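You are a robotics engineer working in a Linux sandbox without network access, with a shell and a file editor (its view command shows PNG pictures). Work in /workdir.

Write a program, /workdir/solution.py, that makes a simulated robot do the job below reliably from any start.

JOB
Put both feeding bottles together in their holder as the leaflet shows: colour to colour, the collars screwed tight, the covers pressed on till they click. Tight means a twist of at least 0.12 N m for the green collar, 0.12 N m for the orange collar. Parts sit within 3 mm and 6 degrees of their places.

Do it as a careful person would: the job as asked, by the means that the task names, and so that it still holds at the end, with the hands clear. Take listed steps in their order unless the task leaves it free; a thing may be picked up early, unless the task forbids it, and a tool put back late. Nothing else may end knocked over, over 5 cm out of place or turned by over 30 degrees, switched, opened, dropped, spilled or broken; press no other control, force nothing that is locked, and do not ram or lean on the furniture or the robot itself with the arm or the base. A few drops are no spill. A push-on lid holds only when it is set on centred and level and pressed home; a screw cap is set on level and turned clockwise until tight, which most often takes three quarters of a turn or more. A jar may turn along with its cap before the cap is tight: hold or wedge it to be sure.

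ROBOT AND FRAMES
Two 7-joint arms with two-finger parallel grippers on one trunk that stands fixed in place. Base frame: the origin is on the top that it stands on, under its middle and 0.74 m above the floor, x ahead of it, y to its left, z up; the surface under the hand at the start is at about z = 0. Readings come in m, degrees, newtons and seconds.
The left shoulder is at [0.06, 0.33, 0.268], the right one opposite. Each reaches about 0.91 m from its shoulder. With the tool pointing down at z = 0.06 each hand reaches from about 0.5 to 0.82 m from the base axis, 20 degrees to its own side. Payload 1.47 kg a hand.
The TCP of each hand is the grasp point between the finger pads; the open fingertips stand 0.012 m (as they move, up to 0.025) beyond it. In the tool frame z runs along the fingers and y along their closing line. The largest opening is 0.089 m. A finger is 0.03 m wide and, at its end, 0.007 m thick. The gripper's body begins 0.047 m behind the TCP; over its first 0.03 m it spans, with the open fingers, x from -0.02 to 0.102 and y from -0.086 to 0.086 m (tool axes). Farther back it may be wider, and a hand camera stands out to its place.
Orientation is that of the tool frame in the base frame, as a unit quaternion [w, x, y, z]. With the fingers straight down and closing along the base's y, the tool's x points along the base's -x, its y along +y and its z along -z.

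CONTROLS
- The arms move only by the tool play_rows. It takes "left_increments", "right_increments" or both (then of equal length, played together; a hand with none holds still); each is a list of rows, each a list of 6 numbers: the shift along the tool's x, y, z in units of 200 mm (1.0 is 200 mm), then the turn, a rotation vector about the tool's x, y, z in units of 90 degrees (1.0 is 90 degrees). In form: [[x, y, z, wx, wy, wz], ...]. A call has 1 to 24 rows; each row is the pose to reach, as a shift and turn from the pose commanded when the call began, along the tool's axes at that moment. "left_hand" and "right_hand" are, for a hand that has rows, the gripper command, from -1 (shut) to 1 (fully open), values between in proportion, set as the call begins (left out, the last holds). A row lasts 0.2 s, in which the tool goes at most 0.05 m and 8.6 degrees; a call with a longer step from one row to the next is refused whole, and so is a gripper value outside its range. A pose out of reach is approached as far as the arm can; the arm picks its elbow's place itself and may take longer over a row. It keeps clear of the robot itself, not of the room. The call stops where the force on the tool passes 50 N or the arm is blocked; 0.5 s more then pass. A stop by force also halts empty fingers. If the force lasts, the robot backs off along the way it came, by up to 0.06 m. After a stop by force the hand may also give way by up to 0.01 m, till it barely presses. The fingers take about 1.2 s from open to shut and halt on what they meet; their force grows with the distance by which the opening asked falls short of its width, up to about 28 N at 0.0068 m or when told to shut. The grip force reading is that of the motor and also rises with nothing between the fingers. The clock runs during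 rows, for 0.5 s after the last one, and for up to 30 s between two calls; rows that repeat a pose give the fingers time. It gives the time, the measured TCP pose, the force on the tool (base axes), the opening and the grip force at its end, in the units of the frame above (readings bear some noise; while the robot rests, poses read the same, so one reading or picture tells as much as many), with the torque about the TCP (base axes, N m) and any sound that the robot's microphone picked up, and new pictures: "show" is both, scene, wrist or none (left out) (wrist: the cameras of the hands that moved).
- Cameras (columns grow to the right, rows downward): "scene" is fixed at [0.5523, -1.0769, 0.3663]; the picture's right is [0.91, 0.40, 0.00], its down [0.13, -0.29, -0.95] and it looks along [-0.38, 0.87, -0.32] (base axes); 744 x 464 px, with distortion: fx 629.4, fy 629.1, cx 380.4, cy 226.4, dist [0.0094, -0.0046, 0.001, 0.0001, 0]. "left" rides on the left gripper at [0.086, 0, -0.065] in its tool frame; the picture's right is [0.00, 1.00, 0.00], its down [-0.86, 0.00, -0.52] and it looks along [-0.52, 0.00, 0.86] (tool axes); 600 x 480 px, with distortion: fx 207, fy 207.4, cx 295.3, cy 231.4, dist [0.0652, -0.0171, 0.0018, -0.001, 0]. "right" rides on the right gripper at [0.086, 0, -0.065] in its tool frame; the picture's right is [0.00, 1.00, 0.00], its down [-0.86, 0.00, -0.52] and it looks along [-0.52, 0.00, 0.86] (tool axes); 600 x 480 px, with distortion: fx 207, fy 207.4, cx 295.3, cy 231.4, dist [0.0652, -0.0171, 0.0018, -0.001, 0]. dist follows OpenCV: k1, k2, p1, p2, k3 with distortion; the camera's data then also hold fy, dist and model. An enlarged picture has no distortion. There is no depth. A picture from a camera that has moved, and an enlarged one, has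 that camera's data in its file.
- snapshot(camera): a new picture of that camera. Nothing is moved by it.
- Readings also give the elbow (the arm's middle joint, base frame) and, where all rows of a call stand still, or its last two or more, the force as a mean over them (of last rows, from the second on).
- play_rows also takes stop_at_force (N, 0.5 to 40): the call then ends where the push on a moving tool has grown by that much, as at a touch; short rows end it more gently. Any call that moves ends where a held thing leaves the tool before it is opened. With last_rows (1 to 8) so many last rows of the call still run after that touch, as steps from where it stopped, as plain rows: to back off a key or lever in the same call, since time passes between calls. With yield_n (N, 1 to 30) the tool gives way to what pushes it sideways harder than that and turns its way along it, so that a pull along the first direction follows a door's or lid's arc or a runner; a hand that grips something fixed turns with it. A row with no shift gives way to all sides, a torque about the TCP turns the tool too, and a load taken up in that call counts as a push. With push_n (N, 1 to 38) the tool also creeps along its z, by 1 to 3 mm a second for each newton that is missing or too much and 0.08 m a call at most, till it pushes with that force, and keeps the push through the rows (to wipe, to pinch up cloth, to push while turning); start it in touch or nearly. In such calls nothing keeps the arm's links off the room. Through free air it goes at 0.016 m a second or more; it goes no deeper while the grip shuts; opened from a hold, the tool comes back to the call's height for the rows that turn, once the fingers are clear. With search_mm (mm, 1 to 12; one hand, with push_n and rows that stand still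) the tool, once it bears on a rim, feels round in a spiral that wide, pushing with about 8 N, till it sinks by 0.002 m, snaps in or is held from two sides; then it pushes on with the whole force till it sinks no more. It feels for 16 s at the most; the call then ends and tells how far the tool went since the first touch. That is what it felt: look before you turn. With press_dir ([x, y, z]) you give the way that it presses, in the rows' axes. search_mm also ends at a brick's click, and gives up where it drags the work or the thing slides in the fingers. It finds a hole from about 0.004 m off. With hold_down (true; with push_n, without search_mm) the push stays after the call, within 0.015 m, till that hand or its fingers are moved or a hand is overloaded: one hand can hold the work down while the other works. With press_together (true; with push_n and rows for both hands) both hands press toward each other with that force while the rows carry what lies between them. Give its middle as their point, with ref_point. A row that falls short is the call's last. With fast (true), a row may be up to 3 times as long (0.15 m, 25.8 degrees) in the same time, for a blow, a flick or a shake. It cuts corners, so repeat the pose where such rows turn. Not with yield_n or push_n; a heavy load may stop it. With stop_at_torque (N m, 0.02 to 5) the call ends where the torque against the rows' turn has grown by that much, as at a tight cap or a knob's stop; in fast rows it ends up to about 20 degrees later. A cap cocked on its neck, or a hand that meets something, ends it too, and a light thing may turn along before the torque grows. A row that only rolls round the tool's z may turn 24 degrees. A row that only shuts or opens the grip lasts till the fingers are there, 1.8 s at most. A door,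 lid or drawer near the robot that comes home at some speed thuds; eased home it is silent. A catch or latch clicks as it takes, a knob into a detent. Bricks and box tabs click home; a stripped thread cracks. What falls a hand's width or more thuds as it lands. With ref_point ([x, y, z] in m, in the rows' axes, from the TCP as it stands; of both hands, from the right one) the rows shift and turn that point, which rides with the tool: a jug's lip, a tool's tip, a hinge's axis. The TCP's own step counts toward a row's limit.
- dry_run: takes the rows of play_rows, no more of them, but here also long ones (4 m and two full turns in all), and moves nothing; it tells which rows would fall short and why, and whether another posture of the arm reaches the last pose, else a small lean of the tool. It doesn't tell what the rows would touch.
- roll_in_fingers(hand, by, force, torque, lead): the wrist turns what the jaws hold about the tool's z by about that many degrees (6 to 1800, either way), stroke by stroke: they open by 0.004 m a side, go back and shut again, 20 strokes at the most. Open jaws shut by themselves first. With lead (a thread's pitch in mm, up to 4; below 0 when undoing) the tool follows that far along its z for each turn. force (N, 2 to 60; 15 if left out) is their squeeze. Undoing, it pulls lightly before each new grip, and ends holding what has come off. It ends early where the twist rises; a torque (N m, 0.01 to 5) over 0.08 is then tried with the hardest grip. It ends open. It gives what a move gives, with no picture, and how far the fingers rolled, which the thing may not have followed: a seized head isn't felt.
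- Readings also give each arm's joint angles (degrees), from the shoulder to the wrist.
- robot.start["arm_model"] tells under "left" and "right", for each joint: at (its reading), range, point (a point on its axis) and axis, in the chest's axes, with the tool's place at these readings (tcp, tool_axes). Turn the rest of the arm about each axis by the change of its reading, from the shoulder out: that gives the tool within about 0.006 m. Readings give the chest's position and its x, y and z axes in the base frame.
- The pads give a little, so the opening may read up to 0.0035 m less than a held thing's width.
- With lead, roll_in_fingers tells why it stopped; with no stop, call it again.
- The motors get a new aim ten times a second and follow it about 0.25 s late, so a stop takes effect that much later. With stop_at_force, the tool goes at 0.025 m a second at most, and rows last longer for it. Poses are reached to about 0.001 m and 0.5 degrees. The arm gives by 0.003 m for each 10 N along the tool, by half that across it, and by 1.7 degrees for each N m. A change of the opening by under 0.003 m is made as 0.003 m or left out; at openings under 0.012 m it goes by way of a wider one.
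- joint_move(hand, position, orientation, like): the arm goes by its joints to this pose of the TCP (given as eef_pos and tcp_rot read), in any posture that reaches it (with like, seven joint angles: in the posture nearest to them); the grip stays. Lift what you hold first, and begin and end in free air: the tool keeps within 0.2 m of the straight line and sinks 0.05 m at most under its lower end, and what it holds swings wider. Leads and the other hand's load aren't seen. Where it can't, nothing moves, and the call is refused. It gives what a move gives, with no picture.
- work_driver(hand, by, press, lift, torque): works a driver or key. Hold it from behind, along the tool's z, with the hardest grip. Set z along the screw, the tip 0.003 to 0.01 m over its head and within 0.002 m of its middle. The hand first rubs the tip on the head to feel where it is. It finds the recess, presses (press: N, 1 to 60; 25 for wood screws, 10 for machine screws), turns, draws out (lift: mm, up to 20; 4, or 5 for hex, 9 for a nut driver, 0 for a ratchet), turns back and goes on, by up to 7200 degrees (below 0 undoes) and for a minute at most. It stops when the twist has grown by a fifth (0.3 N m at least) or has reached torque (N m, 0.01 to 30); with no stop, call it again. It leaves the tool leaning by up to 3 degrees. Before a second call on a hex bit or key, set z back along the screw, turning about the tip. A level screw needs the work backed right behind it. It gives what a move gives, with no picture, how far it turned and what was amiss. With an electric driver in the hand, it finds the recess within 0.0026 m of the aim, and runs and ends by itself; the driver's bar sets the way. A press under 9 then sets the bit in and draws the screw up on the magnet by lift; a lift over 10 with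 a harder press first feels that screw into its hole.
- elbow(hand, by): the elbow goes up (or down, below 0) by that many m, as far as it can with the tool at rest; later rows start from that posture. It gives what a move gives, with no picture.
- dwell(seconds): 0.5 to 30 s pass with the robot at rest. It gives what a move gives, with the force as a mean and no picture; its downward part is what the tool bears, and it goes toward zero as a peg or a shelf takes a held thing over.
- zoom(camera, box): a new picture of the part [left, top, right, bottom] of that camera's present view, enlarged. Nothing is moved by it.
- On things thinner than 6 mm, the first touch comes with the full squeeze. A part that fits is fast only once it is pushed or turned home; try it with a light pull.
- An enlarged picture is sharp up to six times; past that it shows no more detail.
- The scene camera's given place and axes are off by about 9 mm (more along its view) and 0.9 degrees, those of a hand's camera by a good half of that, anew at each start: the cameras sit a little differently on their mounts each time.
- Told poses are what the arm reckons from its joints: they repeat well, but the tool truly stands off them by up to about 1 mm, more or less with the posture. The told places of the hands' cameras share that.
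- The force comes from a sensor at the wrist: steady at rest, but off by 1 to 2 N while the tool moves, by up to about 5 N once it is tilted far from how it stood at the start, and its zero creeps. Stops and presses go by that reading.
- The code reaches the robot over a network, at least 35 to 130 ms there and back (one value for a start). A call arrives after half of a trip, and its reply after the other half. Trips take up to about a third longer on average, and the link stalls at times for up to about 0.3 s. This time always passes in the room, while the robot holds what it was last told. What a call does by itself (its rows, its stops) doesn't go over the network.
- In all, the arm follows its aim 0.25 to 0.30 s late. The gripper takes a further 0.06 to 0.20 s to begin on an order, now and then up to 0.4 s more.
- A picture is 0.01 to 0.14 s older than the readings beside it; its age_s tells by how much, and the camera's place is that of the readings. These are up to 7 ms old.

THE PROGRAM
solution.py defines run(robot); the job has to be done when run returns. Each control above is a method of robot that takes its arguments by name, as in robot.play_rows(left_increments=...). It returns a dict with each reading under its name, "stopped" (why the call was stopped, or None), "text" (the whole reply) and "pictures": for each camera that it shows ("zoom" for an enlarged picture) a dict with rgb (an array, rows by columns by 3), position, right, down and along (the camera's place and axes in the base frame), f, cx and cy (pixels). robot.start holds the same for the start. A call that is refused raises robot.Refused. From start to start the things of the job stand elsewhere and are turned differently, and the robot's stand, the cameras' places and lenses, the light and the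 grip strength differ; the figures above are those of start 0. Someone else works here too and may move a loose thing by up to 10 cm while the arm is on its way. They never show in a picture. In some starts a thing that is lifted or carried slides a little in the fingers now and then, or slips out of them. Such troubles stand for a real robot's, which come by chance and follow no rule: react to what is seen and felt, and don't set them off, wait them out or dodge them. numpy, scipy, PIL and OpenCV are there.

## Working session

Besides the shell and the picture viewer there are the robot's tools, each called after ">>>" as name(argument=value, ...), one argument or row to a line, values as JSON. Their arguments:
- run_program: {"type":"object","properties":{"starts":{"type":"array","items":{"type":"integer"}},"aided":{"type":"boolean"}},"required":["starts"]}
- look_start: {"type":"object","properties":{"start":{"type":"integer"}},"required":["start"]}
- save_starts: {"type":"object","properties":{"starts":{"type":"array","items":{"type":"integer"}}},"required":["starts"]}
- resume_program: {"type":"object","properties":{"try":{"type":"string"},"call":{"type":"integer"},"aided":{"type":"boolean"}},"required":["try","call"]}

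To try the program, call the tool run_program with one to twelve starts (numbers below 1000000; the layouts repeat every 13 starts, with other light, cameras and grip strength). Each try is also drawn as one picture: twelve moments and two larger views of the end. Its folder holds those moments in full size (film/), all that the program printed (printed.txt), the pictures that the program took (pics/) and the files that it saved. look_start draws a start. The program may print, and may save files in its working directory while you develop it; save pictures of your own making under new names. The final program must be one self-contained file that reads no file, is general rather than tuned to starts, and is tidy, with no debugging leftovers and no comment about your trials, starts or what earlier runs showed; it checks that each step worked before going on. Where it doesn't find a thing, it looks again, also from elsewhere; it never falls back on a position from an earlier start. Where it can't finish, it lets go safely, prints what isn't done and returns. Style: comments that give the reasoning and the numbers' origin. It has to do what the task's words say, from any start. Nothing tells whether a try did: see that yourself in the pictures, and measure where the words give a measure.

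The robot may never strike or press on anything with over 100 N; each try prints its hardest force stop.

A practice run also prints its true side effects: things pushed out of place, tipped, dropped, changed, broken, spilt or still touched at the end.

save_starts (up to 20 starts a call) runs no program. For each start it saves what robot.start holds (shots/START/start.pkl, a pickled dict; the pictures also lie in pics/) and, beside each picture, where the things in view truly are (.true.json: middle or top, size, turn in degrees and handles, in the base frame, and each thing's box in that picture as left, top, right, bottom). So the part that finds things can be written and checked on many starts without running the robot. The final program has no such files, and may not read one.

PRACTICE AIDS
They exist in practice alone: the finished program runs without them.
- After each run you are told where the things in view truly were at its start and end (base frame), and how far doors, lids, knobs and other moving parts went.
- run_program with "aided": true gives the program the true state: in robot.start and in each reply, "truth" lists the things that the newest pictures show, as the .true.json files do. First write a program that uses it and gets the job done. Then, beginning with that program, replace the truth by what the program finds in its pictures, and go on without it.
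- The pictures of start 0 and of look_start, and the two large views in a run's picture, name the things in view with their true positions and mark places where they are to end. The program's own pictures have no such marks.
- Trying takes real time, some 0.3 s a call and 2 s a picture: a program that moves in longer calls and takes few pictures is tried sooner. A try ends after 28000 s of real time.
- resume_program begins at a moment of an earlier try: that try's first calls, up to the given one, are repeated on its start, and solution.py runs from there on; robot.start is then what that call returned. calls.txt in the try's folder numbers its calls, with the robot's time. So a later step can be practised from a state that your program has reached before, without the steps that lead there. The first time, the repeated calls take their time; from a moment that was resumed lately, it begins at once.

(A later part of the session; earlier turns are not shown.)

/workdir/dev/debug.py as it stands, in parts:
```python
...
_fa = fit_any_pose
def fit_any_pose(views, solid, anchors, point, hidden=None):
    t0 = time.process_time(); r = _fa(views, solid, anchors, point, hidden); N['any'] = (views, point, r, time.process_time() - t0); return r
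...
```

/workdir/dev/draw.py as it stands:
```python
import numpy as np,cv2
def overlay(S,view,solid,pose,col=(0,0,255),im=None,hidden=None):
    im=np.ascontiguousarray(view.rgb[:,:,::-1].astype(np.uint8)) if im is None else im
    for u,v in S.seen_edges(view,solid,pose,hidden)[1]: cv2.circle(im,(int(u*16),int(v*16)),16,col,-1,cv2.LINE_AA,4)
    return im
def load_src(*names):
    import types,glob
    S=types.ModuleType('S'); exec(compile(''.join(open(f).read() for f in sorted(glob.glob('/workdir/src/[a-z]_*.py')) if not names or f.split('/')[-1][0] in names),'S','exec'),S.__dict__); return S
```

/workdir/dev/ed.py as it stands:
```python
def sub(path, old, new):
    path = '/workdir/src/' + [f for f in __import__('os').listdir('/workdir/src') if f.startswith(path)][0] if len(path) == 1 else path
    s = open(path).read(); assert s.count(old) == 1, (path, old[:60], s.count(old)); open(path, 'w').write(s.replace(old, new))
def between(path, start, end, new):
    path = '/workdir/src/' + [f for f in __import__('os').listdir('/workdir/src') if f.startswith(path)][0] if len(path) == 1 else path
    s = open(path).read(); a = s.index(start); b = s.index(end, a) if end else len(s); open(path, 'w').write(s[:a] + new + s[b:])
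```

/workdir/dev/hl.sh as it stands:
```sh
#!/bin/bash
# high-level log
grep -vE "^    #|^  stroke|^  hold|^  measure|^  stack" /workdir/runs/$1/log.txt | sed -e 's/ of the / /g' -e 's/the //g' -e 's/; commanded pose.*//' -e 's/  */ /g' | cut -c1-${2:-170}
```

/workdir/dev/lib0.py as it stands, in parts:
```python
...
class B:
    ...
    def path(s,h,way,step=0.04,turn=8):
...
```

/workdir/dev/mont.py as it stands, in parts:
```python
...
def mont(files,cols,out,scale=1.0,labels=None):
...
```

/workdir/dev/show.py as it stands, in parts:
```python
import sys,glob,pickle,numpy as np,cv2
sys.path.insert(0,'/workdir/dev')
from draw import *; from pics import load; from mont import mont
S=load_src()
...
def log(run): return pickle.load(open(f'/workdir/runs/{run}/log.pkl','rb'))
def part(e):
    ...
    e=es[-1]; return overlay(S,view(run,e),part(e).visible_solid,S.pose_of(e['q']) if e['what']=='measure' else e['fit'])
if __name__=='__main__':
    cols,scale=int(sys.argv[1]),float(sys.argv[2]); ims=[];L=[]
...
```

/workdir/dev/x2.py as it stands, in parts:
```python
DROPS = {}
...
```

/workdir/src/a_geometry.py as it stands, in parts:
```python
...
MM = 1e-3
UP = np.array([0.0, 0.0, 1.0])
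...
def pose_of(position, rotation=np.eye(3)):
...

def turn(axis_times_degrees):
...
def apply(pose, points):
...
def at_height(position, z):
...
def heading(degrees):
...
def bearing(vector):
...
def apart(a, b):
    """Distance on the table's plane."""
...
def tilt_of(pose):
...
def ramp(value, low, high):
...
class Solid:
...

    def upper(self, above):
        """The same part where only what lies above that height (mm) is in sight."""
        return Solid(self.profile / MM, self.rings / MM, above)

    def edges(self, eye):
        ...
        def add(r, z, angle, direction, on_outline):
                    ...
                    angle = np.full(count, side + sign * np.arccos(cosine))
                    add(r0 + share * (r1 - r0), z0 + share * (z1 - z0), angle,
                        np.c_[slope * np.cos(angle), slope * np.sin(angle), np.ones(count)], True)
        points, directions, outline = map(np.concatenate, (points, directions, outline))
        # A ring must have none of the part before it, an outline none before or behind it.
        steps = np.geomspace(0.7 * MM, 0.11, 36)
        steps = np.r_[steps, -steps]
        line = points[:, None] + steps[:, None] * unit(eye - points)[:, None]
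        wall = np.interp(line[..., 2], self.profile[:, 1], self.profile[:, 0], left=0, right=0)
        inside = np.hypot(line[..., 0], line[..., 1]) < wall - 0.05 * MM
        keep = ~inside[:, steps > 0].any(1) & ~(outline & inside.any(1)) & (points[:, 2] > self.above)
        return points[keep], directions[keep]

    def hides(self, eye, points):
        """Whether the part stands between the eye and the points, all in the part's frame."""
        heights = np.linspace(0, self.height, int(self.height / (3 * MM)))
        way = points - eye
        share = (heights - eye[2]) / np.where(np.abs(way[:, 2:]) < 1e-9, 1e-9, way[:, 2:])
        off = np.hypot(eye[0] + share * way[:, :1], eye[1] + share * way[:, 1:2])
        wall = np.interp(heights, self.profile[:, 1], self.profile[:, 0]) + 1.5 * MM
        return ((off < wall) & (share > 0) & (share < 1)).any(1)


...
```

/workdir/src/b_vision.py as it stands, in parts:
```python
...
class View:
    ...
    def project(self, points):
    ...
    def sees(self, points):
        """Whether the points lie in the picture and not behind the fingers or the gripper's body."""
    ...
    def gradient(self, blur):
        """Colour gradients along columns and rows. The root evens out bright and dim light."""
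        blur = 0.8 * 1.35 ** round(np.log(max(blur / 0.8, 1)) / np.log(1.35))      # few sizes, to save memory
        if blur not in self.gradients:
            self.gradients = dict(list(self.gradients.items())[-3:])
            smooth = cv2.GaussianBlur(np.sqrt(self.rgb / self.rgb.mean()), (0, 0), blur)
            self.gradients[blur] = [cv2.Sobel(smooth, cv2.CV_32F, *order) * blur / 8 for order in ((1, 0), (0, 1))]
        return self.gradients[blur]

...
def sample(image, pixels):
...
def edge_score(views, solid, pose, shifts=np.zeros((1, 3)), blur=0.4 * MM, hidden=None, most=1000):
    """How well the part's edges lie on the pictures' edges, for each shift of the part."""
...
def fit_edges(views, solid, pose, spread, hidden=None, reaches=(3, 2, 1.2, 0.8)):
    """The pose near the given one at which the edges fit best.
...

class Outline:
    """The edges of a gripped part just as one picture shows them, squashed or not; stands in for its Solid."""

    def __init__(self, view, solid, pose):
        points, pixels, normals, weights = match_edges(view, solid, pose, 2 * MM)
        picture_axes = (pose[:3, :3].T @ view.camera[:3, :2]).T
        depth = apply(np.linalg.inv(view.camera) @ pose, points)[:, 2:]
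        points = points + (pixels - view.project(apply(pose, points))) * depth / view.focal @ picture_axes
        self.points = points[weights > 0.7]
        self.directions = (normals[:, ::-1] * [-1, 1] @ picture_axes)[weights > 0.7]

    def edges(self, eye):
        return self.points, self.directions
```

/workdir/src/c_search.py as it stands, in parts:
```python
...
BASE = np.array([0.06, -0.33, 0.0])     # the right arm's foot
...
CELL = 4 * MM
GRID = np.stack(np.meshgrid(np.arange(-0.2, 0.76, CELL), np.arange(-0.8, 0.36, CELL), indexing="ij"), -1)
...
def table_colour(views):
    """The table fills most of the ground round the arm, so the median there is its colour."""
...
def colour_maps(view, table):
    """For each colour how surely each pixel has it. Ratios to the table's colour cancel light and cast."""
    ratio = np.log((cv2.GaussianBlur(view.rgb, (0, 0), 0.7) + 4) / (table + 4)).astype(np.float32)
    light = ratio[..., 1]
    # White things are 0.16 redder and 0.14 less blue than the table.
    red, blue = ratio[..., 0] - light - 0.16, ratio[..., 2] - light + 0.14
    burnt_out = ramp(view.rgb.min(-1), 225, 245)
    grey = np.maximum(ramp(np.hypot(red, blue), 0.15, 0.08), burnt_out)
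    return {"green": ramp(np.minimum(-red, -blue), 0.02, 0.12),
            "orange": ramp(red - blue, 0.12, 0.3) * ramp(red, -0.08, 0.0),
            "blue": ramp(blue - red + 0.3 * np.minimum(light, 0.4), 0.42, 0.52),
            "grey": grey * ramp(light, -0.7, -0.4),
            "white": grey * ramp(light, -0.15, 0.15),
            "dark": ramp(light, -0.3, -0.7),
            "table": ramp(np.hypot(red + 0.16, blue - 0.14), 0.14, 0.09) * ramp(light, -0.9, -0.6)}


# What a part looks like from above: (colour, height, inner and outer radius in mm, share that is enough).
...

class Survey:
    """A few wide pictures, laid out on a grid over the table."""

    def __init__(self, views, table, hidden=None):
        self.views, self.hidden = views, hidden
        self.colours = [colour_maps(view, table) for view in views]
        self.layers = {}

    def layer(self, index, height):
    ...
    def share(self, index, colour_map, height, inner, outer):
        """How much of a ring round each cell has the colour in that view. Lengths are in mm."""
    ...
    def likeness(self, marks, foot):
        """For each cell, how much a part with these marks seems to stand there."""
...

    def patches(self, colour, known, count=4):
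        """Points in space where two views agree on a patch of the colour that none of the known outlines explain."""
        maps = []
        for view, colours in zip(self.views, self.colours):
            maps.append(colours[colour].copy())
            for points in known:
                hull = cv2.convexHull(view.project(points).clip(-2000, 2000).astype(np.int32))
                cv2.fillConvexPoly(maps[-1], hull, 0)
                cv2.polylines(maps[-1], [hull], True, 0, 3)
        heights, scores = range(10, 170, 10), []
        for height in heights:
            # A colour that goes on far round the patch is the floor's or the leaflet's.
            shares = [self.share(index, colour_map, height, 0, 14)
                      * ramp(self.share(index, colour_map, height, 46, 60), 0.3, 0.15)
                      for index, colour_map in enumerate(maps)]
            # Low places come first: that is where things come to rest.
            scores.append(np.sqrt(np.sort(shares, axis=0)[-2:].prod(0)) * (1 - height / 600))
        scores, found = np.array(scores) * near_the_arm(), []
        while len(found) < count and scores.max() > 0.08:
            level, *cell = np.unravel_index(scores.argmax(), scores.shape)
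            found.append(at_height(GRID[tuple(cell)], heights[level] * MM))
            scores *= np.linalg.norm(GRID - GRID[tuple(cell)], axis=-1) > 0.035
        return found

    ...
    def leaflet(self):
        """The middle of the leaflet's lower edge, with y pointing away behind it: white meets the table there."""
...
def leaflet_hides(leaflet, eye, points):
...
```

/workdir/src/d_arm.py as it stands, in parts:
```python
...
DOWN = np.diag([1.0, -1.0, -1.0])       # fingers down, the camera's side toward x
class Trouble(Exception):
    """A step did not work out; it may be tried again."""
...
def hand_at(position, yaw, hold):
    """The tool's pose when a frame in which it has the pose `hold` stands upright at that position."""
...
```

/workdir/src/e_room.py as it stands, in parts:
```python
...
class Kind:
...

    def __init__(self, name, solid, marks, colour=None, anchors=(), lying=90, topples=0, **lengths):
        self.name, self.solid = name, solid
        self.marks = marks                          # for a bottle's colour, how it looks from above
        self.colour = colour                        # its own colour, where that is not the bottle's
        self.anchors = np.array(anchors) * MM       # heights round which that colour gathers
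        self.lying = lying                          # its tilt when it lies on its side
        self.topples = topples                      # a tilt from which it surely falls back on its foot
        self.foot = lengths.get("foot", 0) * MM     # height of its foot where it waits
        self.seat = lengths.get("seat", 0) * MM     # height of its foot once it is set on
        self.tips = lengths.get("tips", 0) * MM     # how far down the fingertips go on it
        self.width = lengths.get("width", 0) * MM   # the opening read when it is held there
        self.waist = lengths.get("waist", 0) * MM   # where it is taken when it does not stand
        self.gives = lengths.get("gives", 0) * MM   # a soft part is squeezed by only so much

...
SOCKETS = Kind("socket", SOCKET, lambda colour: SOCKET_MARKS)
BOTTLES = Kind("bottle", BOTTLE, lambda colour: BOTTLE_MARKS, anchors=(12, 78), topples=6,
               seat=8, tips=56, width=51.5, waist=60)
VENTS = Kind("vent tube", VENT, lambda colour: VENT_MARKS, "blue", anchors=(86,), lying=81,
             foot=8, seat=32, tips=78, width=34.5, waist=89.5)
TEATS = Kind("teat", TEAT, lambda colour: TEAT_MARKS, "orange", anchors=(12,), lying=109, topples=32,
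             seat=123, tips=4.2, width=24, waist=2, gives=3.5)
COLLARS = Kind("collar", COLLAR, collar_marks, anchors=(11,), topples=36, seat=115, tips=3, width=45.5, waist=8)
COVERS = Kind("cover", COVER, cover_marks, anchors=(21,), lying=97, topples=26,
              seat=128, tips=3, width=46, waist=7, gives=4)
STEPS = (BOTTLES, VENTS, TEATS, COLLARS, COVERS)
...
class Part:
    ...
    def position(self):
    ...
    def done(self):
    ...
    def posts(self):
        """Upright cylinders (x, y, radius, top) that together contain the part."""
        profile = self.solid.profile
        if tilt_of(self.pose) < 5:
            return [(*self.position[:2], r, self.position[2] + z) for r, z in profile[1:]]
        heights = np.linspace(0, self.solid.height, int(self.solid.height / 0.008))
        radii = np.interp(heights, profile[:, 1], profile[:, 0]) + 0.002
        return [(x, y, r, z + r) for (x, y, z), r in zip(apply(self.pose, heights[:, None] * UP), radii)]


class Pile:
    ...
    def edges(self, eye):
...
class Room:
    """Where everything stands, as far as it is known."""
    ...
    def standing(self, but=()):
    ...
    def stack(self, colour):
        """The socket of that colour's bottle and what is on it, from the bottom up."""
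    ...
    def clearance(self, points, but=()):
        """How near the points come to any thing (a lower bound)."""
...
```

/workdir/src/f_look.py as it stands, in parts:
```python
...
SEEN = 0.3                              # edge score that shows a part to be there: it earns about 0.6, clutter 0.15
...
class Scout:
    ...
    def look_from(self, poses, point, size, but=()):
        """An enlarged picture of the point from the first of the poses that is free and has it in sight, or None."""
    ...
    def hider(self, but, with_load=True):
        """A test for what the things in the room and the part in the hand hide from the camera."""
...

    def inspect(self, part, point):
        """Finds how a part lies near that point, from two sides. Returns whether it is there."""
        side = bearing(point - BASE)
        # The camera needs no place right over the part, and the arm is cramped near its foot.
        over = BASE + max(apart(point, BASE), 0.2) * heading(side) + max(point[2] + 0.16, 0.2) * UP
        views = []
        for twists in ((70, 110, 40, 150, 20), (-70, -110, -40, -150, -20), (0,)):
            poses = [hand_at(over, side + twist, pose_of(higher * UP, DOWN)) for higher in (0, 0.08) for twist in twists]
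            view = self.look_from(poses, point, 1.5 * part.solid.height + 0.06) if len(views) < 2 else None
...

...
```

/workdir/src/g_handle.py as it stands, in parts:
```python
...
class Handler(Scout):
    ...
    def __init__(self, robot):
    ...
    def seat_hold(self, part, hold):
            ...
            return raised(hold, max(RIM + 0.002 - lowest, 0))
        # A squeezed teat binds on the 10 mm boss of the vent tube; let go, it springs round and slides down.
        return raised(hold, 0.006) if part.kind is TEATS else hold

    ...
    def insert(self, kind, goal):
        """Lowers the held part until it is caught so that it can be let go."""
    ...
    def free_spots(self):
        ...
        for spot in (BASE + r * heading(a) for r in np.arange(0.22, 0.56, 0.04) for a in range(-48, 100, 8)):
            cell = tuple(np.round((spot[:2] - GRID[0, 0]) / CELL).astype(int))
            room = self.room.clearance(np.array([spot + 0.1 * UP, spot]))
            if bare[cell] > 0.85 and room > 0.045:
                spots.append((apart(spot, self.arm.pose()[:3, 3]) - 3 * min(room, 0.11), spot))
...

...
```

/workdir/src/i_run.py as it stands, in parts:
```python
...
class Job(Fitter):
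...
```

View /workdir/out/m1.png

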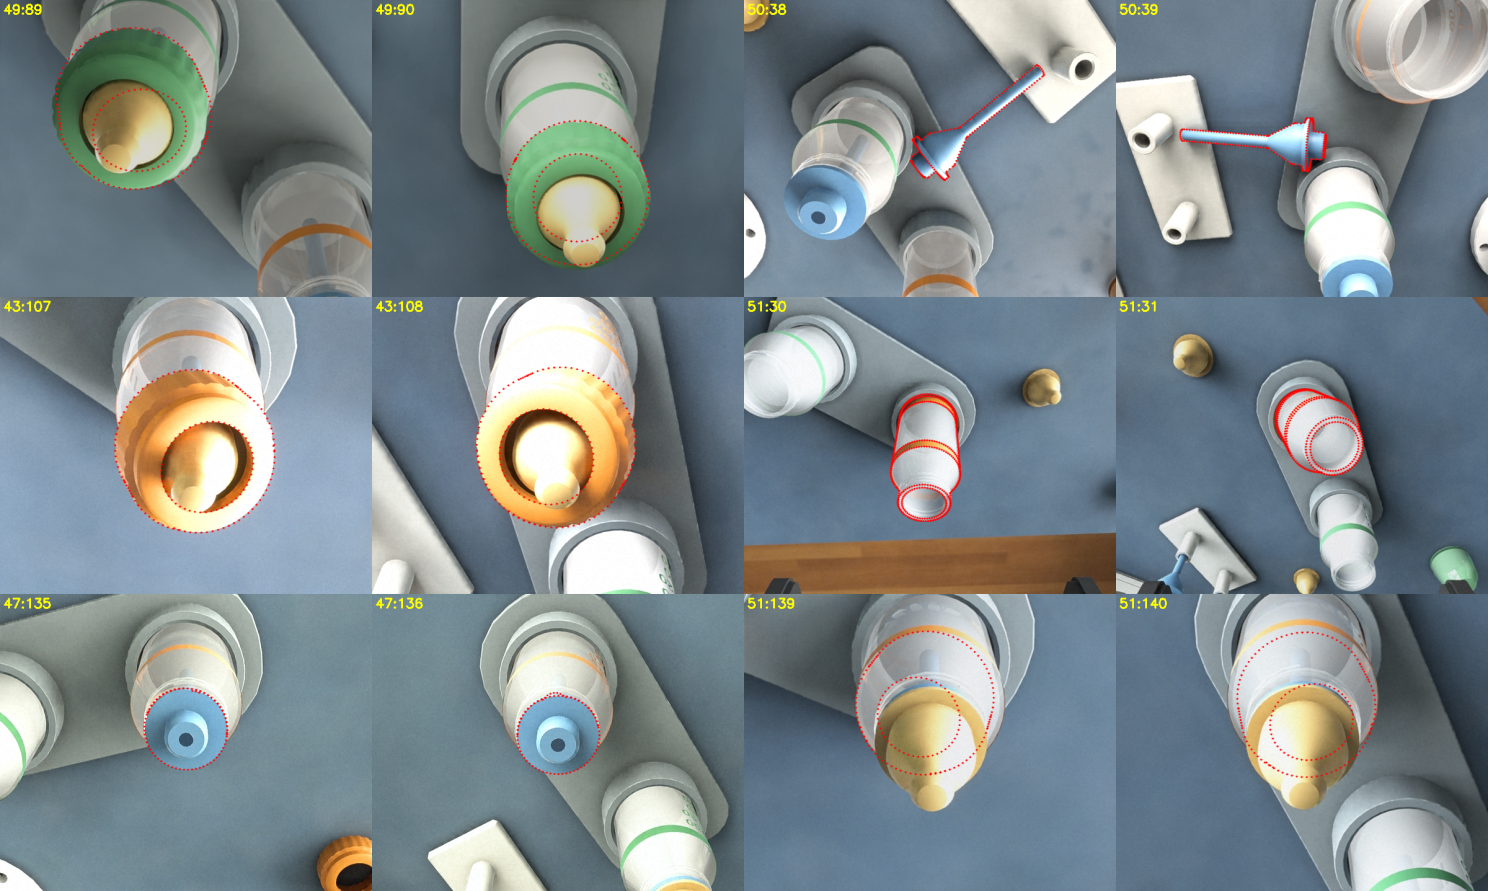

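```bash
cd /workdir
python3 - <<'E'
import sys; sys.path.insert(0,'dev')
from ed import *
# --- vision
sub('b', '''            self.gradients = dict(list(self.gradients.items())[-3:])
''', '''            self.gradients = dict(list(self.gradients.items())[-1:])
''')
between('b', 'def fit_any_pose(', 'class Outline:', '''def fit_any_pose(views, kind, point, is_coloured, hidden=None):
    """The pose and edge score of a part that may lie any way, with one of its anchors near the point."""
    solid, line = kind.solid, np.arange(-0.027, 0.0271, 0.003)
    ball = np.array([(x, y, z) for x in line for y in line for z in line if np.linalg.norm((x, y, z)) < 0.0165])
    disc = np.array([(x, y, 0) for x in line for y in line if np.hypot(x, y) < 0.028])
    tries = []
    # Most parts come to rest flat on the table, and then their height is known.
    resting = [(tilt, True) for tilt in (0, kind.lying, 180) if point[2] < solid.height + 0.02]
    for tilt, rests in resting + [(tilt, False) for tilt in range(0, 181, 15)]:
        for side in np.linspace(0, 360, max(round(24 * (1 + rests) * np.sin(np.radians(tilt))), 1), endpoint=False):
            for anchor in kind.anchors:
                pose = pose_of(point, turn(side * UP) @ turn([0, tilt, 0])) @ pose_of(-anchor * UP)
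                lowest = apply(pose, solid.skin)[:, 2].min()
                shifts = disc - lowest * UP if rests else ball[ball[:, 2] + lowest > -0.006]
                if len(shifts):
                    scores = edge_score(views, solid, pose, shifts, 2 * MM, hidden, most=50)
                    group = (rests, np.searchsorted([1, 50, 130], tilt))
                    tries.append((scores.max(), group, pose_of(shifts[scores.argmax()]) @ pose))
    tries.sort(key=lambda item: -item[0])
    # Standing, lying and upside down can look much alike, so the best of each group get a closer fit.
    best = None, 0
    for group in sorted({item[1] for item in tries}):
        starts = (pose for _, its_group, pose in tries if its_group == group and is_coloured(pose))
        for _, pose in zip(range(4 if group[1] == 2 else 2), starts):
            pose = fit_edges(views, solid, pose, [0.01, 0.01, 0.01, 15, 15, 0], hidden, (6, 4, 3, 2, 1.2, 0.8))
            score = edge_score(views, solid, pose, hidden=hidden)[0]
            if score > best[1] and is_coloured(pose):
                best = pose, score
    return best


''')
# --- search
sub('c', '''    def __init__(self, views, table, hidden=None):
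        self.views, self.hidden = views, hidden
''', '''    def __init__(self, views, table, hidden=None):
        self.views, self.table, self.hidden = views, table, hidden
''')
between('c', '    def patches(self', '        heights, scores = range', '''    def table_top(self):
        """The cells that lie well inside the table's edges."""
        cells = np.argwhere(self.likeness([("table", 0, 0, 16, 1)], 0) > 0.9)
        top = cv2.fillConvexPoly(np.zeros(GRID.shape[:2], np.uint8), cv2.convexHull(cells[:, ::-1].astype(np.int32)), 1)
        return cv2.dilate(top, np.ones((5, 5), np.uint8)) > 0

    def patches(self, colour, known, count=4):
        """Points in space where two views agree on a patch of the colour that none of the known outlines explain."""
        maps = [colours[colour] * ~covered(view, known) for view, colours in zip(self.views, self.colours)]
''')
sub('c', '''class Survey:''', '''def covered(view, shapes):
    """Which pixels lie within the outline of one of the shapes, each a set of points."""
    mask = np.zeros(view.rgb.shape[:2], np.uint8)
    for points in shapes:
        cv2.fillConvexPoly(mask, cv2.convexHull(view.project(points).clip(-5000, 5000).astype(np.int32)), 1)
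    return cv2.dilate(mask, np.ones((3, 3), np.uint8)) > 0


def cell_of(points):
    index = np.round((points[..., :2] - GRID[0, 0]) / CELL).astype(int).clip(0, np.array(GRID.shape[:2]) - 1)
    return index[..., 0], index[..., 1]


class Survey:''')
sub('c', '''            # A colour that goes on far round the patch is the floor's or the leaflet's.
            shares = [self.share(index, colour_map, height, 0, 14)
                      * ramp(self.share(index, colour_map, height, 46, 60), 0.3, 0.15)
                      for index, colour_map in enumerate(maps)]
''', '''            shares = [self.share(index, colour_map, height, 0, 14) for index, colour_map in enumerate(maps)]
''')
sub('c', '''    return {"green": ramp(''', '''    maps = {"green": ramp(''')
sub('c', '''ramp(light, -0.9, -0.6)}
''', '''ramp(light, -0.9, -0.6)}
    return {name: values.astype(np.float32) for name, values in maps.items()}
''')
sub('g', '''            cell = tuple(np.round((spot[:2] - GRID[0, 0]) / CELL).astype(int))
            room = self.room.clearance(np.array([spot + 0.1 * UP, spot]))
            if bare[cell] > 0.85 and room > 0.045:''', '''            room = self.room.clearance(np.array([spot + 0.1 * UP, spot]))
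            if bare[cell_of(spot)] > 0.85 and room > 0.045:''')
# --- kinds
sub('e', '''colour=None, anchors=(), lying=90''', '''colour=None, paint=(), anchors=(), lying=90''')
sub('e', '''        self.anchors = np.array(anchors) * MM       # heights round which that colour gathers
''', '''        self.paint = solid.surface(paint)           # points that have that colour
        self.anchors = np.array(anchors) * MM       # heights round which it gathers
''')
sub('e', '''BOTTLE_MARKS, anchors''', '''BOTTLE_MARKS, paint=(11, 14, 77, 79), anchors''')
sub('e', '''"blue", anchors''', '''"blue", paint=(40, 70, 76, 84, 90, 96), anchors''')
sub('e', '''"orange", anchors''', '''"orange", paint=(2, 6, 12, 18, 24, 36), anchors''')
sub('e', '''collar_marks, anchors''', '''collar_marks, paint=(4, 9, 14, 19), anchors''')
sub('e', '''cover_marks, anchors''', '''cover_marks, paint=(6, 16, 26, 36, 43), anchors''')
sub('a', '''    def upper(self, above):''', '''    def radius_at(self, heights):
        return np.interp(heights, self.profile[:, 1], self.profile[:, 0], left=0, right=0)

    def surface(self, heights):
        """Points all round the wall at those heights (mm)."""
        return np.array([self.radius_at(z * MM) * heading(a) + z * MM * UP for z in heights for a in range(0, 360, 15)])

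    def upper(self, above):''')
sub('a', '''        wall = np.interp(line[..., 2], self.profile[:, 1], self.profile[:, 0], left=0, right=0)
        inside = np.hypot(line[..., 0], line[..., 1]) < wall - 0.05 * MM''', '''        inside = np.hypot(line[..., 0], line[..., 1]) < self.radius_at(line[..., 2]) - 0.05 * MM''')
sub('a', '''        wall = np.interp(heights, self.profile[:, 1], self.profile[:, 0]) + 1.5 * MM
        return ((off < wall) & (share > 0) & (share < 1)).any(1)''', '''        return ((off < self.radius_at(heights) + 1.5 * MM) & (share > 0) & (share < 1)).any(1)''')
sub('e', '''        profile = self.solid.profile
        if tilt_of(self.pose) < 5:
            return [(*self.position[:2], r, self.position[2] + z) for r, z in profile[1:]]
        heights = np.linspace(0, self.solid.height, int(self.solid.height / 0.008))
        radii = np.interp(heights, profile[:, 1], profile[:, 0]) + 0.002
''', '''        if tilt_of(self.pose) < 5:
            return [(*self.position[:2], r, self.position[2] + z) for r, z in self.solid.profile[1:]]
        heights = np.linspace(0, self.solid.height, int(self.solid.height / 0.008))
        radii = self.solid.radius_at(heights) + 0.002
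''')
between('f', '    def inspect(self, part, point):', None, '''    def same_hue(self, part):
        """The outlines of the other parts that have this one's colour all over."""
        return [apply(other.pose, other.solid.skin) for other in self.room.standing([part])
                if other.hue == part.hue and other.kind in STEPS[1:]]

    def recognise(self, part, views, point):
        """The pose and edge score of a part that the enlarged pictures show near that point."""
        kind, hidden = part.kind, self.hider([part] + self.room.stack(part.colour))
        maps = [(colour_maps(view, self.survey.table)[part.hue], ~covered(view, self.same_hue(part))) for view in views]

        def is_coloured(pose):
            points, found, free = apply(pose, kind.paint), 0, 0
            for view, (colour, unclaimed) in zip(views, maps):
                pixels = view.project(points)[None]
                counts = sample(unclaimed.astype(np.float32), pixels)[0] * view.sees(points)
                found, free = found + counts @ sample(colour, pixels)[0], free + counts.sum()
            N['col'] = found / max(free, len(points) / 3)
            # Only the near half of a bottle's bands shows.
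            return found / max(free, len(points) / 3) > (0.2 if kind is BOTTLES else 0.45)

        pose, score = fit_any_pose(views, kind, point, is_coloured, hidden)
        if pose is not None:
            # The point may have been well off, so the search is made once more round what was found.
            anchors = apply(pose, kind.anchors[:, None] * UP)
            nearest = anchors[np.linalg.norm(anchors - point, axis=1).argmin()]
            if np.linalg.norm(nearest - point) > 0.009 and score < 0.6:
                pose, score = max((pose, score), fit_any_pose(views, kind, nearest, is_coloured, hidden),
                                  key=lambda fit: fit[1])
            is_coloured(pose)
        return pose, score

    def inspect(self, part, point):
        """Finds how a part lies near that point, from two sides. Returns whether it is there."""
        side = bearing(point - BASE)
        # The camera needs no place right over the part, and the arm is cramped near its foot.
        over = BASE + max(apart(point, BASE), 0.2) * heading(side) + max(point[2] + 0.16, 0.2) * UP
        under = [other for other in self.room.standing() if apart(other.position, point) < 0.03 and other.placed]
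        views = []
        for twists in ((70, 110, 40, 150, 20), (-70, -110, -40, -150, -20), (0,)):
            poses = [hand_at(over, side + twist, pose_of(higher * UP, DOWN)) for higher in (0, 0.08) for twist in twists]
            view = self.look_from(poses, point, 1.5 * part.solid.height + 0.06, under) if len(views) < 2 else None
            views += [view] * (view is not None)
        pose, score = self.recognise(part, views, point)
        if score < SEEN + 0.05:
            return False
        if tilt_of(pose) < 5:
            # Upright: on the table unless it is clearly higher.
            middle = apply(pose, part.solid.height / 2 * UP) - part.solid.height / 2 * UP
            pose = pose_of(middle if middle[2] > 0.004 else at_height(middle, 0))
        part.pose = pose
        return True

    def likely_places(self, part):
        """Where the latest wide pictures show the part's colour with the bare table behind it."""
        top = self.survey.table_top()

        def hidden(eye, points):
            # The floor is orange too, and the leaflet shows all the parts in their colours.
            ground = eye + (points - eye) * (eye[2] / np.maximum(eye[2] - points[..., 2:], 0.01))
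            return leaflet_hides(self.room.leaflet, eye, ground) | ~top[cell_of(ground)]

        return Survey(self.survey.views, self.survey.table, hidden).patches(part.hue, self.same_hue(part))

    def search_for(self, part):
        """Finds a part that may lie anywhere and any way round."""
        # On its own stack it is hard to make out from afar, so that place is always looked at.
        seat = at_height(self.room.stack(part.colour)[0].position, part.kind.seat + part.kind.anchors[-1])
        places = [place for place in self.likely_places(part) if np.linalg.norm(place - seat) > 0.03]
        if not any(self.inspect(part, place) for place in places[:1] + [seat] + places[1:]):
            raise Trouble(f"the {part} is nowhere to be seen")
''')
E
cat > dev/t4.py <<'E'
# offline: likely_places on logged surveys
import sys,glob,time,numpy as np
sys.path.insert(0,'/workdir/dev')
from show import *
np.set_printoptions(precision=0,suppress=True,linewidth=200)
S.N={}
def job_of(run,e):
    j=S.Job.__new__(S.Job); j.room=S.Room(); j.held=None
    for k,c,pose,placed in e['parts']:
        p=[q for q in j.room.parts.values() if q.kind.name==k and q.colour==c][0]; p.pose,p.placed=pose,placed
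    vs=[view(run,v) for v in e['views']]; t=S.table_colour(vs); j.room.leaflet=S.Survey(vs,t).leaflet()
    j.survey=S.Survey(vs,t,lambda eye,pts:S.leaflet_hides(j.room.leaflet,eye,pts)); return j
def truths(e):
    T={}
    for v in e.get('views',[e]):
        for t in v['truth']: T[t['name'],tuple(np.round(t['centre'],2))]=t
    return list(T.values())
if __name__=='__main__':
  for run in [r.split('/')[-1] for p in sys.argv[1:] for r in sorted(glob.glob('/workdir/runs/'+p))]:
    L=log(run); seen=set()
    for e,nx in zip(L,L[1:]):
        if e['what']!='survey' or nx['what']!='inspect': continue
        T=[t for t in truths(e) if t['name'].endswith(nx['kind']) and (nx['kind'] in('teat','vent tube') or nx['colour'] in t['name'])]
        j=job_of(run,e) if (key:=(nx['kind'],nx['colour'],str([t['centre'] for t in T]))) not in seen else None
        if j is None: continue
        seen.add(key); p=[q for q in j.room.parts.values() if q.kind.name==nx['kind'] and q.colour==nx['colour']][0]
        T=[t for t in T if not any(o.kind is p.kind and S.apart(o.position,t['centre'])<.015 for o in j.room.standing())]
        t0=time.time(); P=j.likely_places(p)
        print(run[9:],e['views'][0]['n'],p,'true',[(np.array(t['centre'])*1e3,t['tilt']) for t in T].__repr__().replace('array',''),'found',*[q*1e3 for q in P])
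E
python3 dev/t4.py '026_*' 025_start46
```

```text
43 27 vent tube of the green bottle true [(([ 322., -194.,   59.]), 0)] found [ 324. -196.  100.] [ 292. -180.   70.]
43 49 teat of the green bottle true [(([ 219., -242.,  144.]), 0)] found [-176.  -92.   80.] [-200.  -64.  100.] [-140.  -88.  100.] [-164.  -56.  110.]
43 81 orange collar true [(([ 283., -333.,  132.]), 16)] found [-176.  -92.   80.] [-176.  -56.  100.] [-140.  -92.  100.] [-140.  -56.  120.]
43 129 green cover true [(([ 232., -143.,   22.]), 99)] found [ 216. -140.   10.] [ 244. -164.   10.] [ 248. -124.   60.] [ 208. -240.   70.]
43 149 orange cover true [(([ 282., -332.,  150.]), 0)] found [-176.  -92.   80.] [-184.  -56.  100.] [-140.  -92.  100.] [-148.  -56.  120.]
47 15 green bottle true [(([ 231., -282.,   64.]), 0)] found [ 228. -276.   60.] [ 204. -304.   20.] [ 256. -300.   90.] [ 204. -248.   30.]
47 94 vent tube of the green bottle true [(([ 305., -212.,   15.]), 87)] found [ 304. -248.   10.] [ 300. -212.   40.] [ 340. -248.   60.] [ 300. -176.   30.]
47 122 teat of the orange bottle true [(([ 415., -222., -719.]), 0)] found [-176.  -80.   90.] [-140.  -80.  110.] [-200. -120.   90.] [-104.  -80.  130.]
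48 21 orange bottle true [(([ 388., -355.,   56.]), 0)] found [-200.  -72.  100.] [-200. -184.   70.] [-164.  -72.  120.] [-128.  -68.  140.]
48 179 vent tube of the green bottle true [(([ 224., -270.,   17.]), 78)] found [ 216. -300.   20.] [ 252. -300.   60.] [ 224. -256.   10.] [ 232. -220.   30.]
49 33 vent tube of the orange bottle true [(([ 282., -345.,   83.]), 0)] found [ 284. -344.  120.] [ 248. -332.   90.]
49 45 teat of the green bottle true [(([ 188., -372.,   10.]), 108)] found [ 184. -384.   10.] [-176.  -80.   90.] [-140.  -80.  110.] [-108.  -64.  140.]
49 54 teat of the green bottle true [(([ 178., -486.,   10.]), 108)] found [ 168. -488.   10.] [-200. -128.   60.] [-200.  -88.   90.] [-168. -112.   90.]
49 84 green collar true [(([ 215., -257.,  127.]), 0)] found [ 196. -264.   90.] [ 232. -268.  130.] [ 180. -232.   90.] [ 216. -232.  110.]
49 96 green collar true [(([ -53., -133.,  233.]), 0)] found [   4. -296.   10.] [  28. -268.   10.] [  64. -264.   10.] [  68. -396.   10.]
49 105 green collar true [(([  -5., -104.,   11.]), 0)] found [-16. -96.  10.] [ -80. -144.   10.] [  16. -112.   10.] [ -80. -196.   40.]
50 33 vent tube of the orange bottle true [(([ 293., -229.,   19.]), 81)] found [ 264. -248.   20.] [ 280. -216.   40.]
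50 111 teat of the green bottle true [(([ 143., -162.,   21.]), 0)] found [ 144. -160.   10.] [-200.  -64.   80.] [-164.  -56.  100.] [-200. -120.   80.]
50 135 green cover true [(([147., 101.,  22.]), 99)] found [156.  88.  20.] [ 224. -232.   70.] [ 248. -260.   90.] [ 200. -204.   40.]
51 21 orange bottle true [(([ 326., -480.,   73.]), 13)] found [-176. -104.   80.] [-176.  -68.   90.] [-140. -104.   90.] [-140.  -68.  110.]
51 55 vent tube of the green bottle true [(([ 337., -401.,   83.]), 0)] found [ 340. -400.  120.] [ 324. -432.  100.] [ 356. -368.  150.] [ 304. -396.  100.]
51 83 teat of the orange bottle true [(([ 450., -596.,   10.]), 108)] found [ 452. -604.   10.] [-176. -104.   80.] [-176.  -68.   90.] [-140. -100.   90.]
51 103 green collar true [(([ 120., -153.,   11.]), 0)] found [ 108. -148.   10.] [ 144. -152.   30.] [ 352. -400.   70.] [ 228. -312.  130.]
51 121 orange collar true [(([  466., -2718.,  -716.]), 90)] found [-176. -104.   80.] [-176.  -68.   90.] [-140. -100.   90.] [-140.  -64.  120.]
46 39 teat of the green bottle true [(([ 115., -107.,   10.]), 108)] found [104. -96.  10.] [-200. -140.   40.] [-200. -104.   80.] [-164. -116.   90.]
```

```bash
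cd /workdir; python3 - <<'E'
import sys; sys.path.insert(0,'dev')
from ed import *
sub('c', '''        return cv2.dilate(top, np.ones((5, 5), np.uint8)) > 0
''', '''        return np.pad(cv2.dilate(top, np.ones((5, 5), np.uint8))[1:-1, 1:-1], 1) > 0
''')
E
cat > /tmp/t5.py <<'E'
import sys; sys.path.insert(0,'/workdir/dev')
from t4 import *
ims=[]
for run,n in (('026_start48',21),('026_start51',21)):
    e=[e for e in log(run) if e['what']=='survey' and e['views'][0]['n']==n][0]; j=job_of(run,e)
    for v,c in list(zip(j.survey.views,j.survey.colours))[:3]:
        ims.append(np.ascontiguousarray(v.rgb[:,:,::-1].astype(np.uint8)))
    for v,c in list(zip(j.survey.views,j.survey.colours))[:3]:
        ims.append((np.dstack([c['grey'],c['table']*.3,c['orange']])*255).astype(np.uint8))
mont(ims,6,'/workdir/out/m1.png',0.5,None)
E
python3 /tmp/t5.py
```

```text
(no output)
```

View /workdir/out/m1.png

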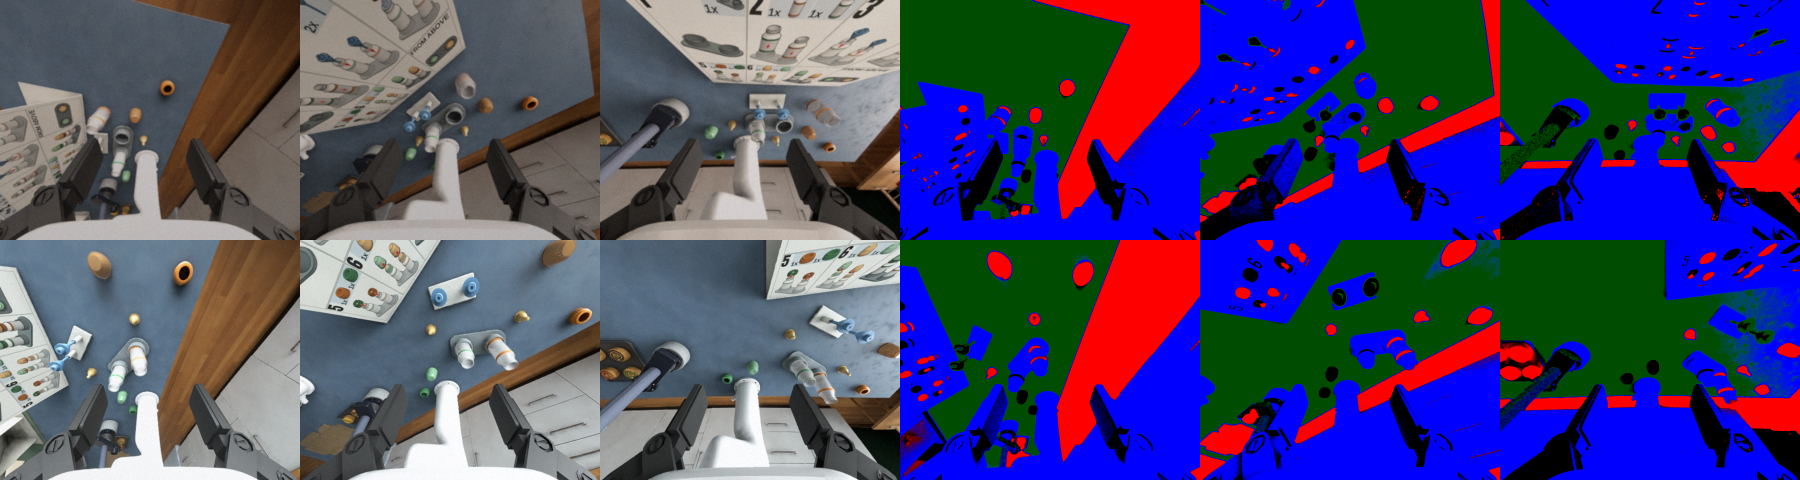

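```bash
cd /workdir; python3 - <<'E'
import sys; sys.path.insert(0,'dev')
from ed import *
sub('c', '''    def patches(self, colour, known, count=4):
        """Points in space where two views agree on a patch of the colour that none of the known outlines explain."""
        maps = [colours[colour] * ~covered(view, known) for view, colours in zip(self.views, self.colours)]
''', '''    def patches(self, colour, known, thin, count=4):
        """Points in space where two views agree on a patch of the colour that none of the known outlines explain."""
        maps = [colours[colour] * ~covered(view, known) for view, colours in zip(self.views, self.colours)]
        if thin:
            maps = [cv2.dilate(colour_map, np.ones((5, 5), np.uint8)) for colour_map in maps]
''')
sub('f', '''        return Survey(self.survey.views, self.survey.table, hidden).patches(part.hue, self.same_hue(part))
''', '''        survey = Survey(self.survey.views, self.survey.table, hidden)
        return survey.patches(part.hue, self.same_hue(part), thin=part.kind is BOTTLES)
''')
E
python3 dev/t4.py '026_*' 025_start46 | cut -c1-170
cat > dev/t6.py <<'E'
# offline: recognise on logged inspections
import sys; sys.path.insert(0,'/workdir/dev')
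from t4 import *
for run in [r.split('/')[-1] for p in sys.argv[2:] for r in sorted(glob.glob('/workdir/runs/'+p))]:
    L=log(run); done=set(); j=None; i=0
    while i<len(L):
        e=L[i]; i+=1
        if e['what']=='survey':
            if j is None: j=job_of(run,e)
        if e['what']!='inspect' or j is None: continue
        es=[e]
        if i<len(L) and L[i]['what']=='inspect' and L[i]['point'] is e['point']: es.append(L[i]); i+=1
        T=[t for t in truths(e) if t['name'].endswith(e['kind']) and (e['kind'] in('teat','vent tube') or e['colour'] in t['name'])]
        T=[t for t in T if np.linalg.norm(np.array(t['centre'])-e['point'])<0.075 and not any(k==e['kind'] and S.apart(p[:3,3],t['centre'])<.015 for k,p in e['others'])]
        if not T and (sys.argv[1]=='pos' or e['point'][0]<0.19): continue
        if T and sys.argv[1]=='neg': continue
        key=(e['kind'],tuple(np.round(e['point']*50)),str([t['centre'] for t in T]))
        if key in done: continue
        done.add(key)
        for q in j.room.parts.values(): q.pose=None; q.placed=False
        part=[q for q in j.room.parts.values() if q.kind.name==e['kind'] and q.colour==e['colour']][0]
        socks=[p for k,p in e['others'] if k=='socket']
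        names=[k for k,_ in e['others']]
        for n,(k,p) in enumerate(e['others']):
            cs=[q for q in j.room.parts.values() if q.kind.name==k and q is not part and q.pose is None]
            q=cs[0]; q.pose=p; q.placed=min(S.apart(p[:3,3],s[:3,3]) for s in socks)<.01
        t0=time.time(); pose,s=j.recognise(part,[view(run,x) for x in es],e['point'])
        mid=None if pose is None else S.apply(pose,part.solid.height/2*S.UP)
        print(run[9:],e['n'],part.kind.name,'old %.2f new %.2f col %.2f %.0fs'%(e['score'],s,S.N['col'] if pose is not None else 0,time.time()-t0),*(['err',(mid-T[0]['centre'])*1e3,'tilt %.0f/%d'%(S.tilt_of(pose),T[0]['tilt'])] if T and mid is not None else ['MISSED' if T else 'neg']),flush=True)
E
(python3 dev/t6.py pos '026_*' 025_start46 > /tmp/pos.txt 2>&1 &) ; timeout 500 python3 dev/t6.py neg '026_*' > /tmp/neg.txt 2>&1; cat /tmp/pos.txt; cat /tmp/neg.txt | awk '{print $1,$2,$3,$(NF-6),$(NF-4),$(NF-2)}' | paste - - - 
```

```text
43 27 vent tube of the green bottle true [(([ 322., -194.,   59.]), 0)] found [ 324. -196.  100.] [ 292. -180.   70.]
43 49 teat of the green bottle true [(([ 219., -242.,  144.]), 0)] found [ 220. -232.  130.] [ 280. -356.   30.] [ 288. -304.   90.] [ -72. -264.   20.]
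43 81 orange collar true [(([ 283., -333.,  132.]), 16)] found [ -44. -284.   20.] [ 232. -312.  100.] [ 284. -360.   70.] [ -72. -260.   20.]
43 129 green cover true [(([ 232., -143.,   22.]), 99)] found [ 216. -140.   10.] [ 244. -164.   10.] [ 248. -124.   60.] [ 208. -240.   70.]
43 149 orange cover true [(([ 282., -332.,  150.]), 0)] found [ 268. -332.  160.] [ -44. -284.   20.] [ -72. -260.   20.] [ -36. -228.   60.]
47 15 green bottle true [(([ 231., -282.,   64.]), 0)] found [ 212. -296.   30.] [ 244. -276.   70.] [ 212. -260.   40.] [ 264. -308.  100.]
47 94 vent tube of the green bottle true [(([ 305., -212.,   15.]), 87)] found [ 304. -248.   10.] [ 300. -212.   40.] [ 340. -248.   60.] [ 300. -176.   30.]
47 122 teat of the orange bottle true [(([ 415., -222., -719.]), 0)] found [ 316. -340.   80.] [-144. -216.   10.] [ 332. -372.   60.] [ -24. -276.   40.]
48 21 orange bottle true [(([ 388., -355.,   56.]), 0)] found [ 396. -384.   20.] [ 384. -328.   80.] [ 412. -352.   60.] [  48. -444.   20.]
48 179 vent tube of the green bottle true [(([ 224., -270.,   17.]), 78)] found [ 216. -300.   20.] [ 252. -300.   60.] [ 224. -256.   10.] [ 232. -220.   30.]
49 33 vent tube of the orange bottle true [(([ 282., -345.,   83.]), 0)] found [ 284. -344.  120.] [ 248. -332.   90.]
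49 45 teat of the green bottle true [(([ 188., -372.,   10.]), 108)] found [ 184. -384.   10.] [ 168. -352.   40.] [ 276. -344.   60.] [ 228. -304.  100.]
49 54 teat of the green bottle true [(([ 178., -486.,   10.]), 108)] found [ 168. -488.   10.] [ 168. -452.   40.] [ 272. -340.   60.] [ 164. -416.   60.]
49 84 green collar true [(([ 215., -257.,  127.]), 0)] found [ 196. -264.   90.] [ 232. -268.  130.] [ 180. -232.   90.] [ 216. -232.  110.]
49 96 green collar true [(([ -53., -133.,  233.]), 0)] found [   4. -296.   10.] [  28. -268.   10.] [  64. -264.   10.] [  68. -396.   10.]
49 105 green collar true [(([  -5., -104.,   11.]), 0)] found [-16. -96.  10.] [ -80. -144.   10.] [  16. -112.   10.] [ -80. -196.   40.]
50 33 vent tube of the orange bottle true [(([ 293., -229.,   19.]), 81)] found [ 264. -248.   20.] [ 280. -216.   40.]
50 111 teat of the green bottle true [(([ 143., -162.,   21.]), 0)] found [ 144. -160.   10.] [ 180. -160.   40.] [ -44. -284.   20.] [ -28. -240.   60.]
50 135 green cover true [(([147., 101.,  22.]), 99)] found [156.  88.  20.] [ 224. -232.   70.] [ 248. -260.   90.] [ 200. -204.   40.]
51 21 orange bottle true [(([ 326., -480.,   73.]), 13)] found [ 348. -484.   10.] [ 348. -448.   40.] [ 308. -492.   50.] [ 324. -524.   50.]
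51 55 vent tube of the green bottle true [(([ 337., -401.,   83.]), 0)] found [ 340. -400.  120.] [ 324. -432.  100.] [ 356. -368.  150.] [ 304. -396.  100.]
51 83 teat of the orange bottle true [(([ 450., -596.,   10.]), 108)] found [ 452. -604.   10.] [ 380. -500.   70.] [ 448. -552.   60.] [-144. -216.   10.]
51 103 green collar true [(([ 120., -153.,   11.]), 0)] found [ 108. -148.   10.] [ 144. -152.   30.] [ 352. -400.   70.] [ 228. -312.  130.]
51 121 orange collar true [(([  466., -2718.,  -716.]), 90)] found [ 376. -488.   80.] [ 380. -524.   50.] [ -96. -240.   20.] [ 380. -452.  110.]
46 39 teat of the green bottle true [(([ 115., -107.,   10.]), 108)] found [104. -96.  10.] [ 264. -320.   60.] [ 136. -112.   20.] [ 244. -352.   20.]
43 32 vent tube old 0.48 new 0.48 col 0.74 4s err [-1.  0. -0.] tilt 0/0
43 62 teat old 0.70 new 0.70 col 0.51 4s err [-1.  1. -0.] tilt 0/0
43 107 collar old 0.66 new 0.63 col 0.68 4s err [-0.  1.  0.] tilt 16/16
43 109 collar old 0.71 new 0.71 col 0.69 4s err [-1.  1. -0.] tilt 0/0
43 134 cover old 0.45 new 0.61 col 0.91 3s err [ 0. -0.  0.] tilt 101/99
43 136 cover old 0.62 new 0.62 col 0.74 4s err [0. 0. 0.] tilt 0/0
43 162 cover old 0.54 new 0.54 col 0.79 3s err [-0.  1. -0.] tilt 0/0
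47 31 bottle old 0.32 new 0.00 col 0.00 6s MISSED
47 83 bottle old 0.60 new 0.56 col 0.23 7s err [-0.  0.  0.] tilt 1/0
47 99 vent tube old 0.59 new 0.59 col 0.77 3s err [-0. -0.  0.] tilt 86/87
47 101 vent tube old 0.57 new 0.57 col 0.65 3s err [ 1. -0.  1.] tilt 82/81
48 184 vent tube old 0.57 new 0.57 col 0.75 3s err [ 1. -0.  1.] tilt 78/78
48 191 vent tube old 0.57 new 0.57 col 0.75 3s err [ 1. -1.  2.] tilt 78/78
49 38 vent tube old 0.15 new 0.13 col 0.47 7s err [-3. 16. 26.] tilt 164/0
47 20 bottle 0.32 0.00 0.00	47 27 bottle 0.19 0.00 0.00	47 29 bottle 0.15 0.00 0.00
47 56 bottle 0.35 0.00 0.00	47 135 teat 0.68 0.00 0.00	47 137 teat 0.18 0.00 0.00
47 161 teat 0.28 0.00 0.00	47 165 teat 0.19 0.00 0.00	48 34 bottle 0.26 0.00 0.00
48 165 bottle 0.06 0.21 0.91	49 63 teat 0.14 0.00 0.00	51 62 vent 0.16 0.00 0.00
51 139 collar 0.66 0.00 0.00		
```

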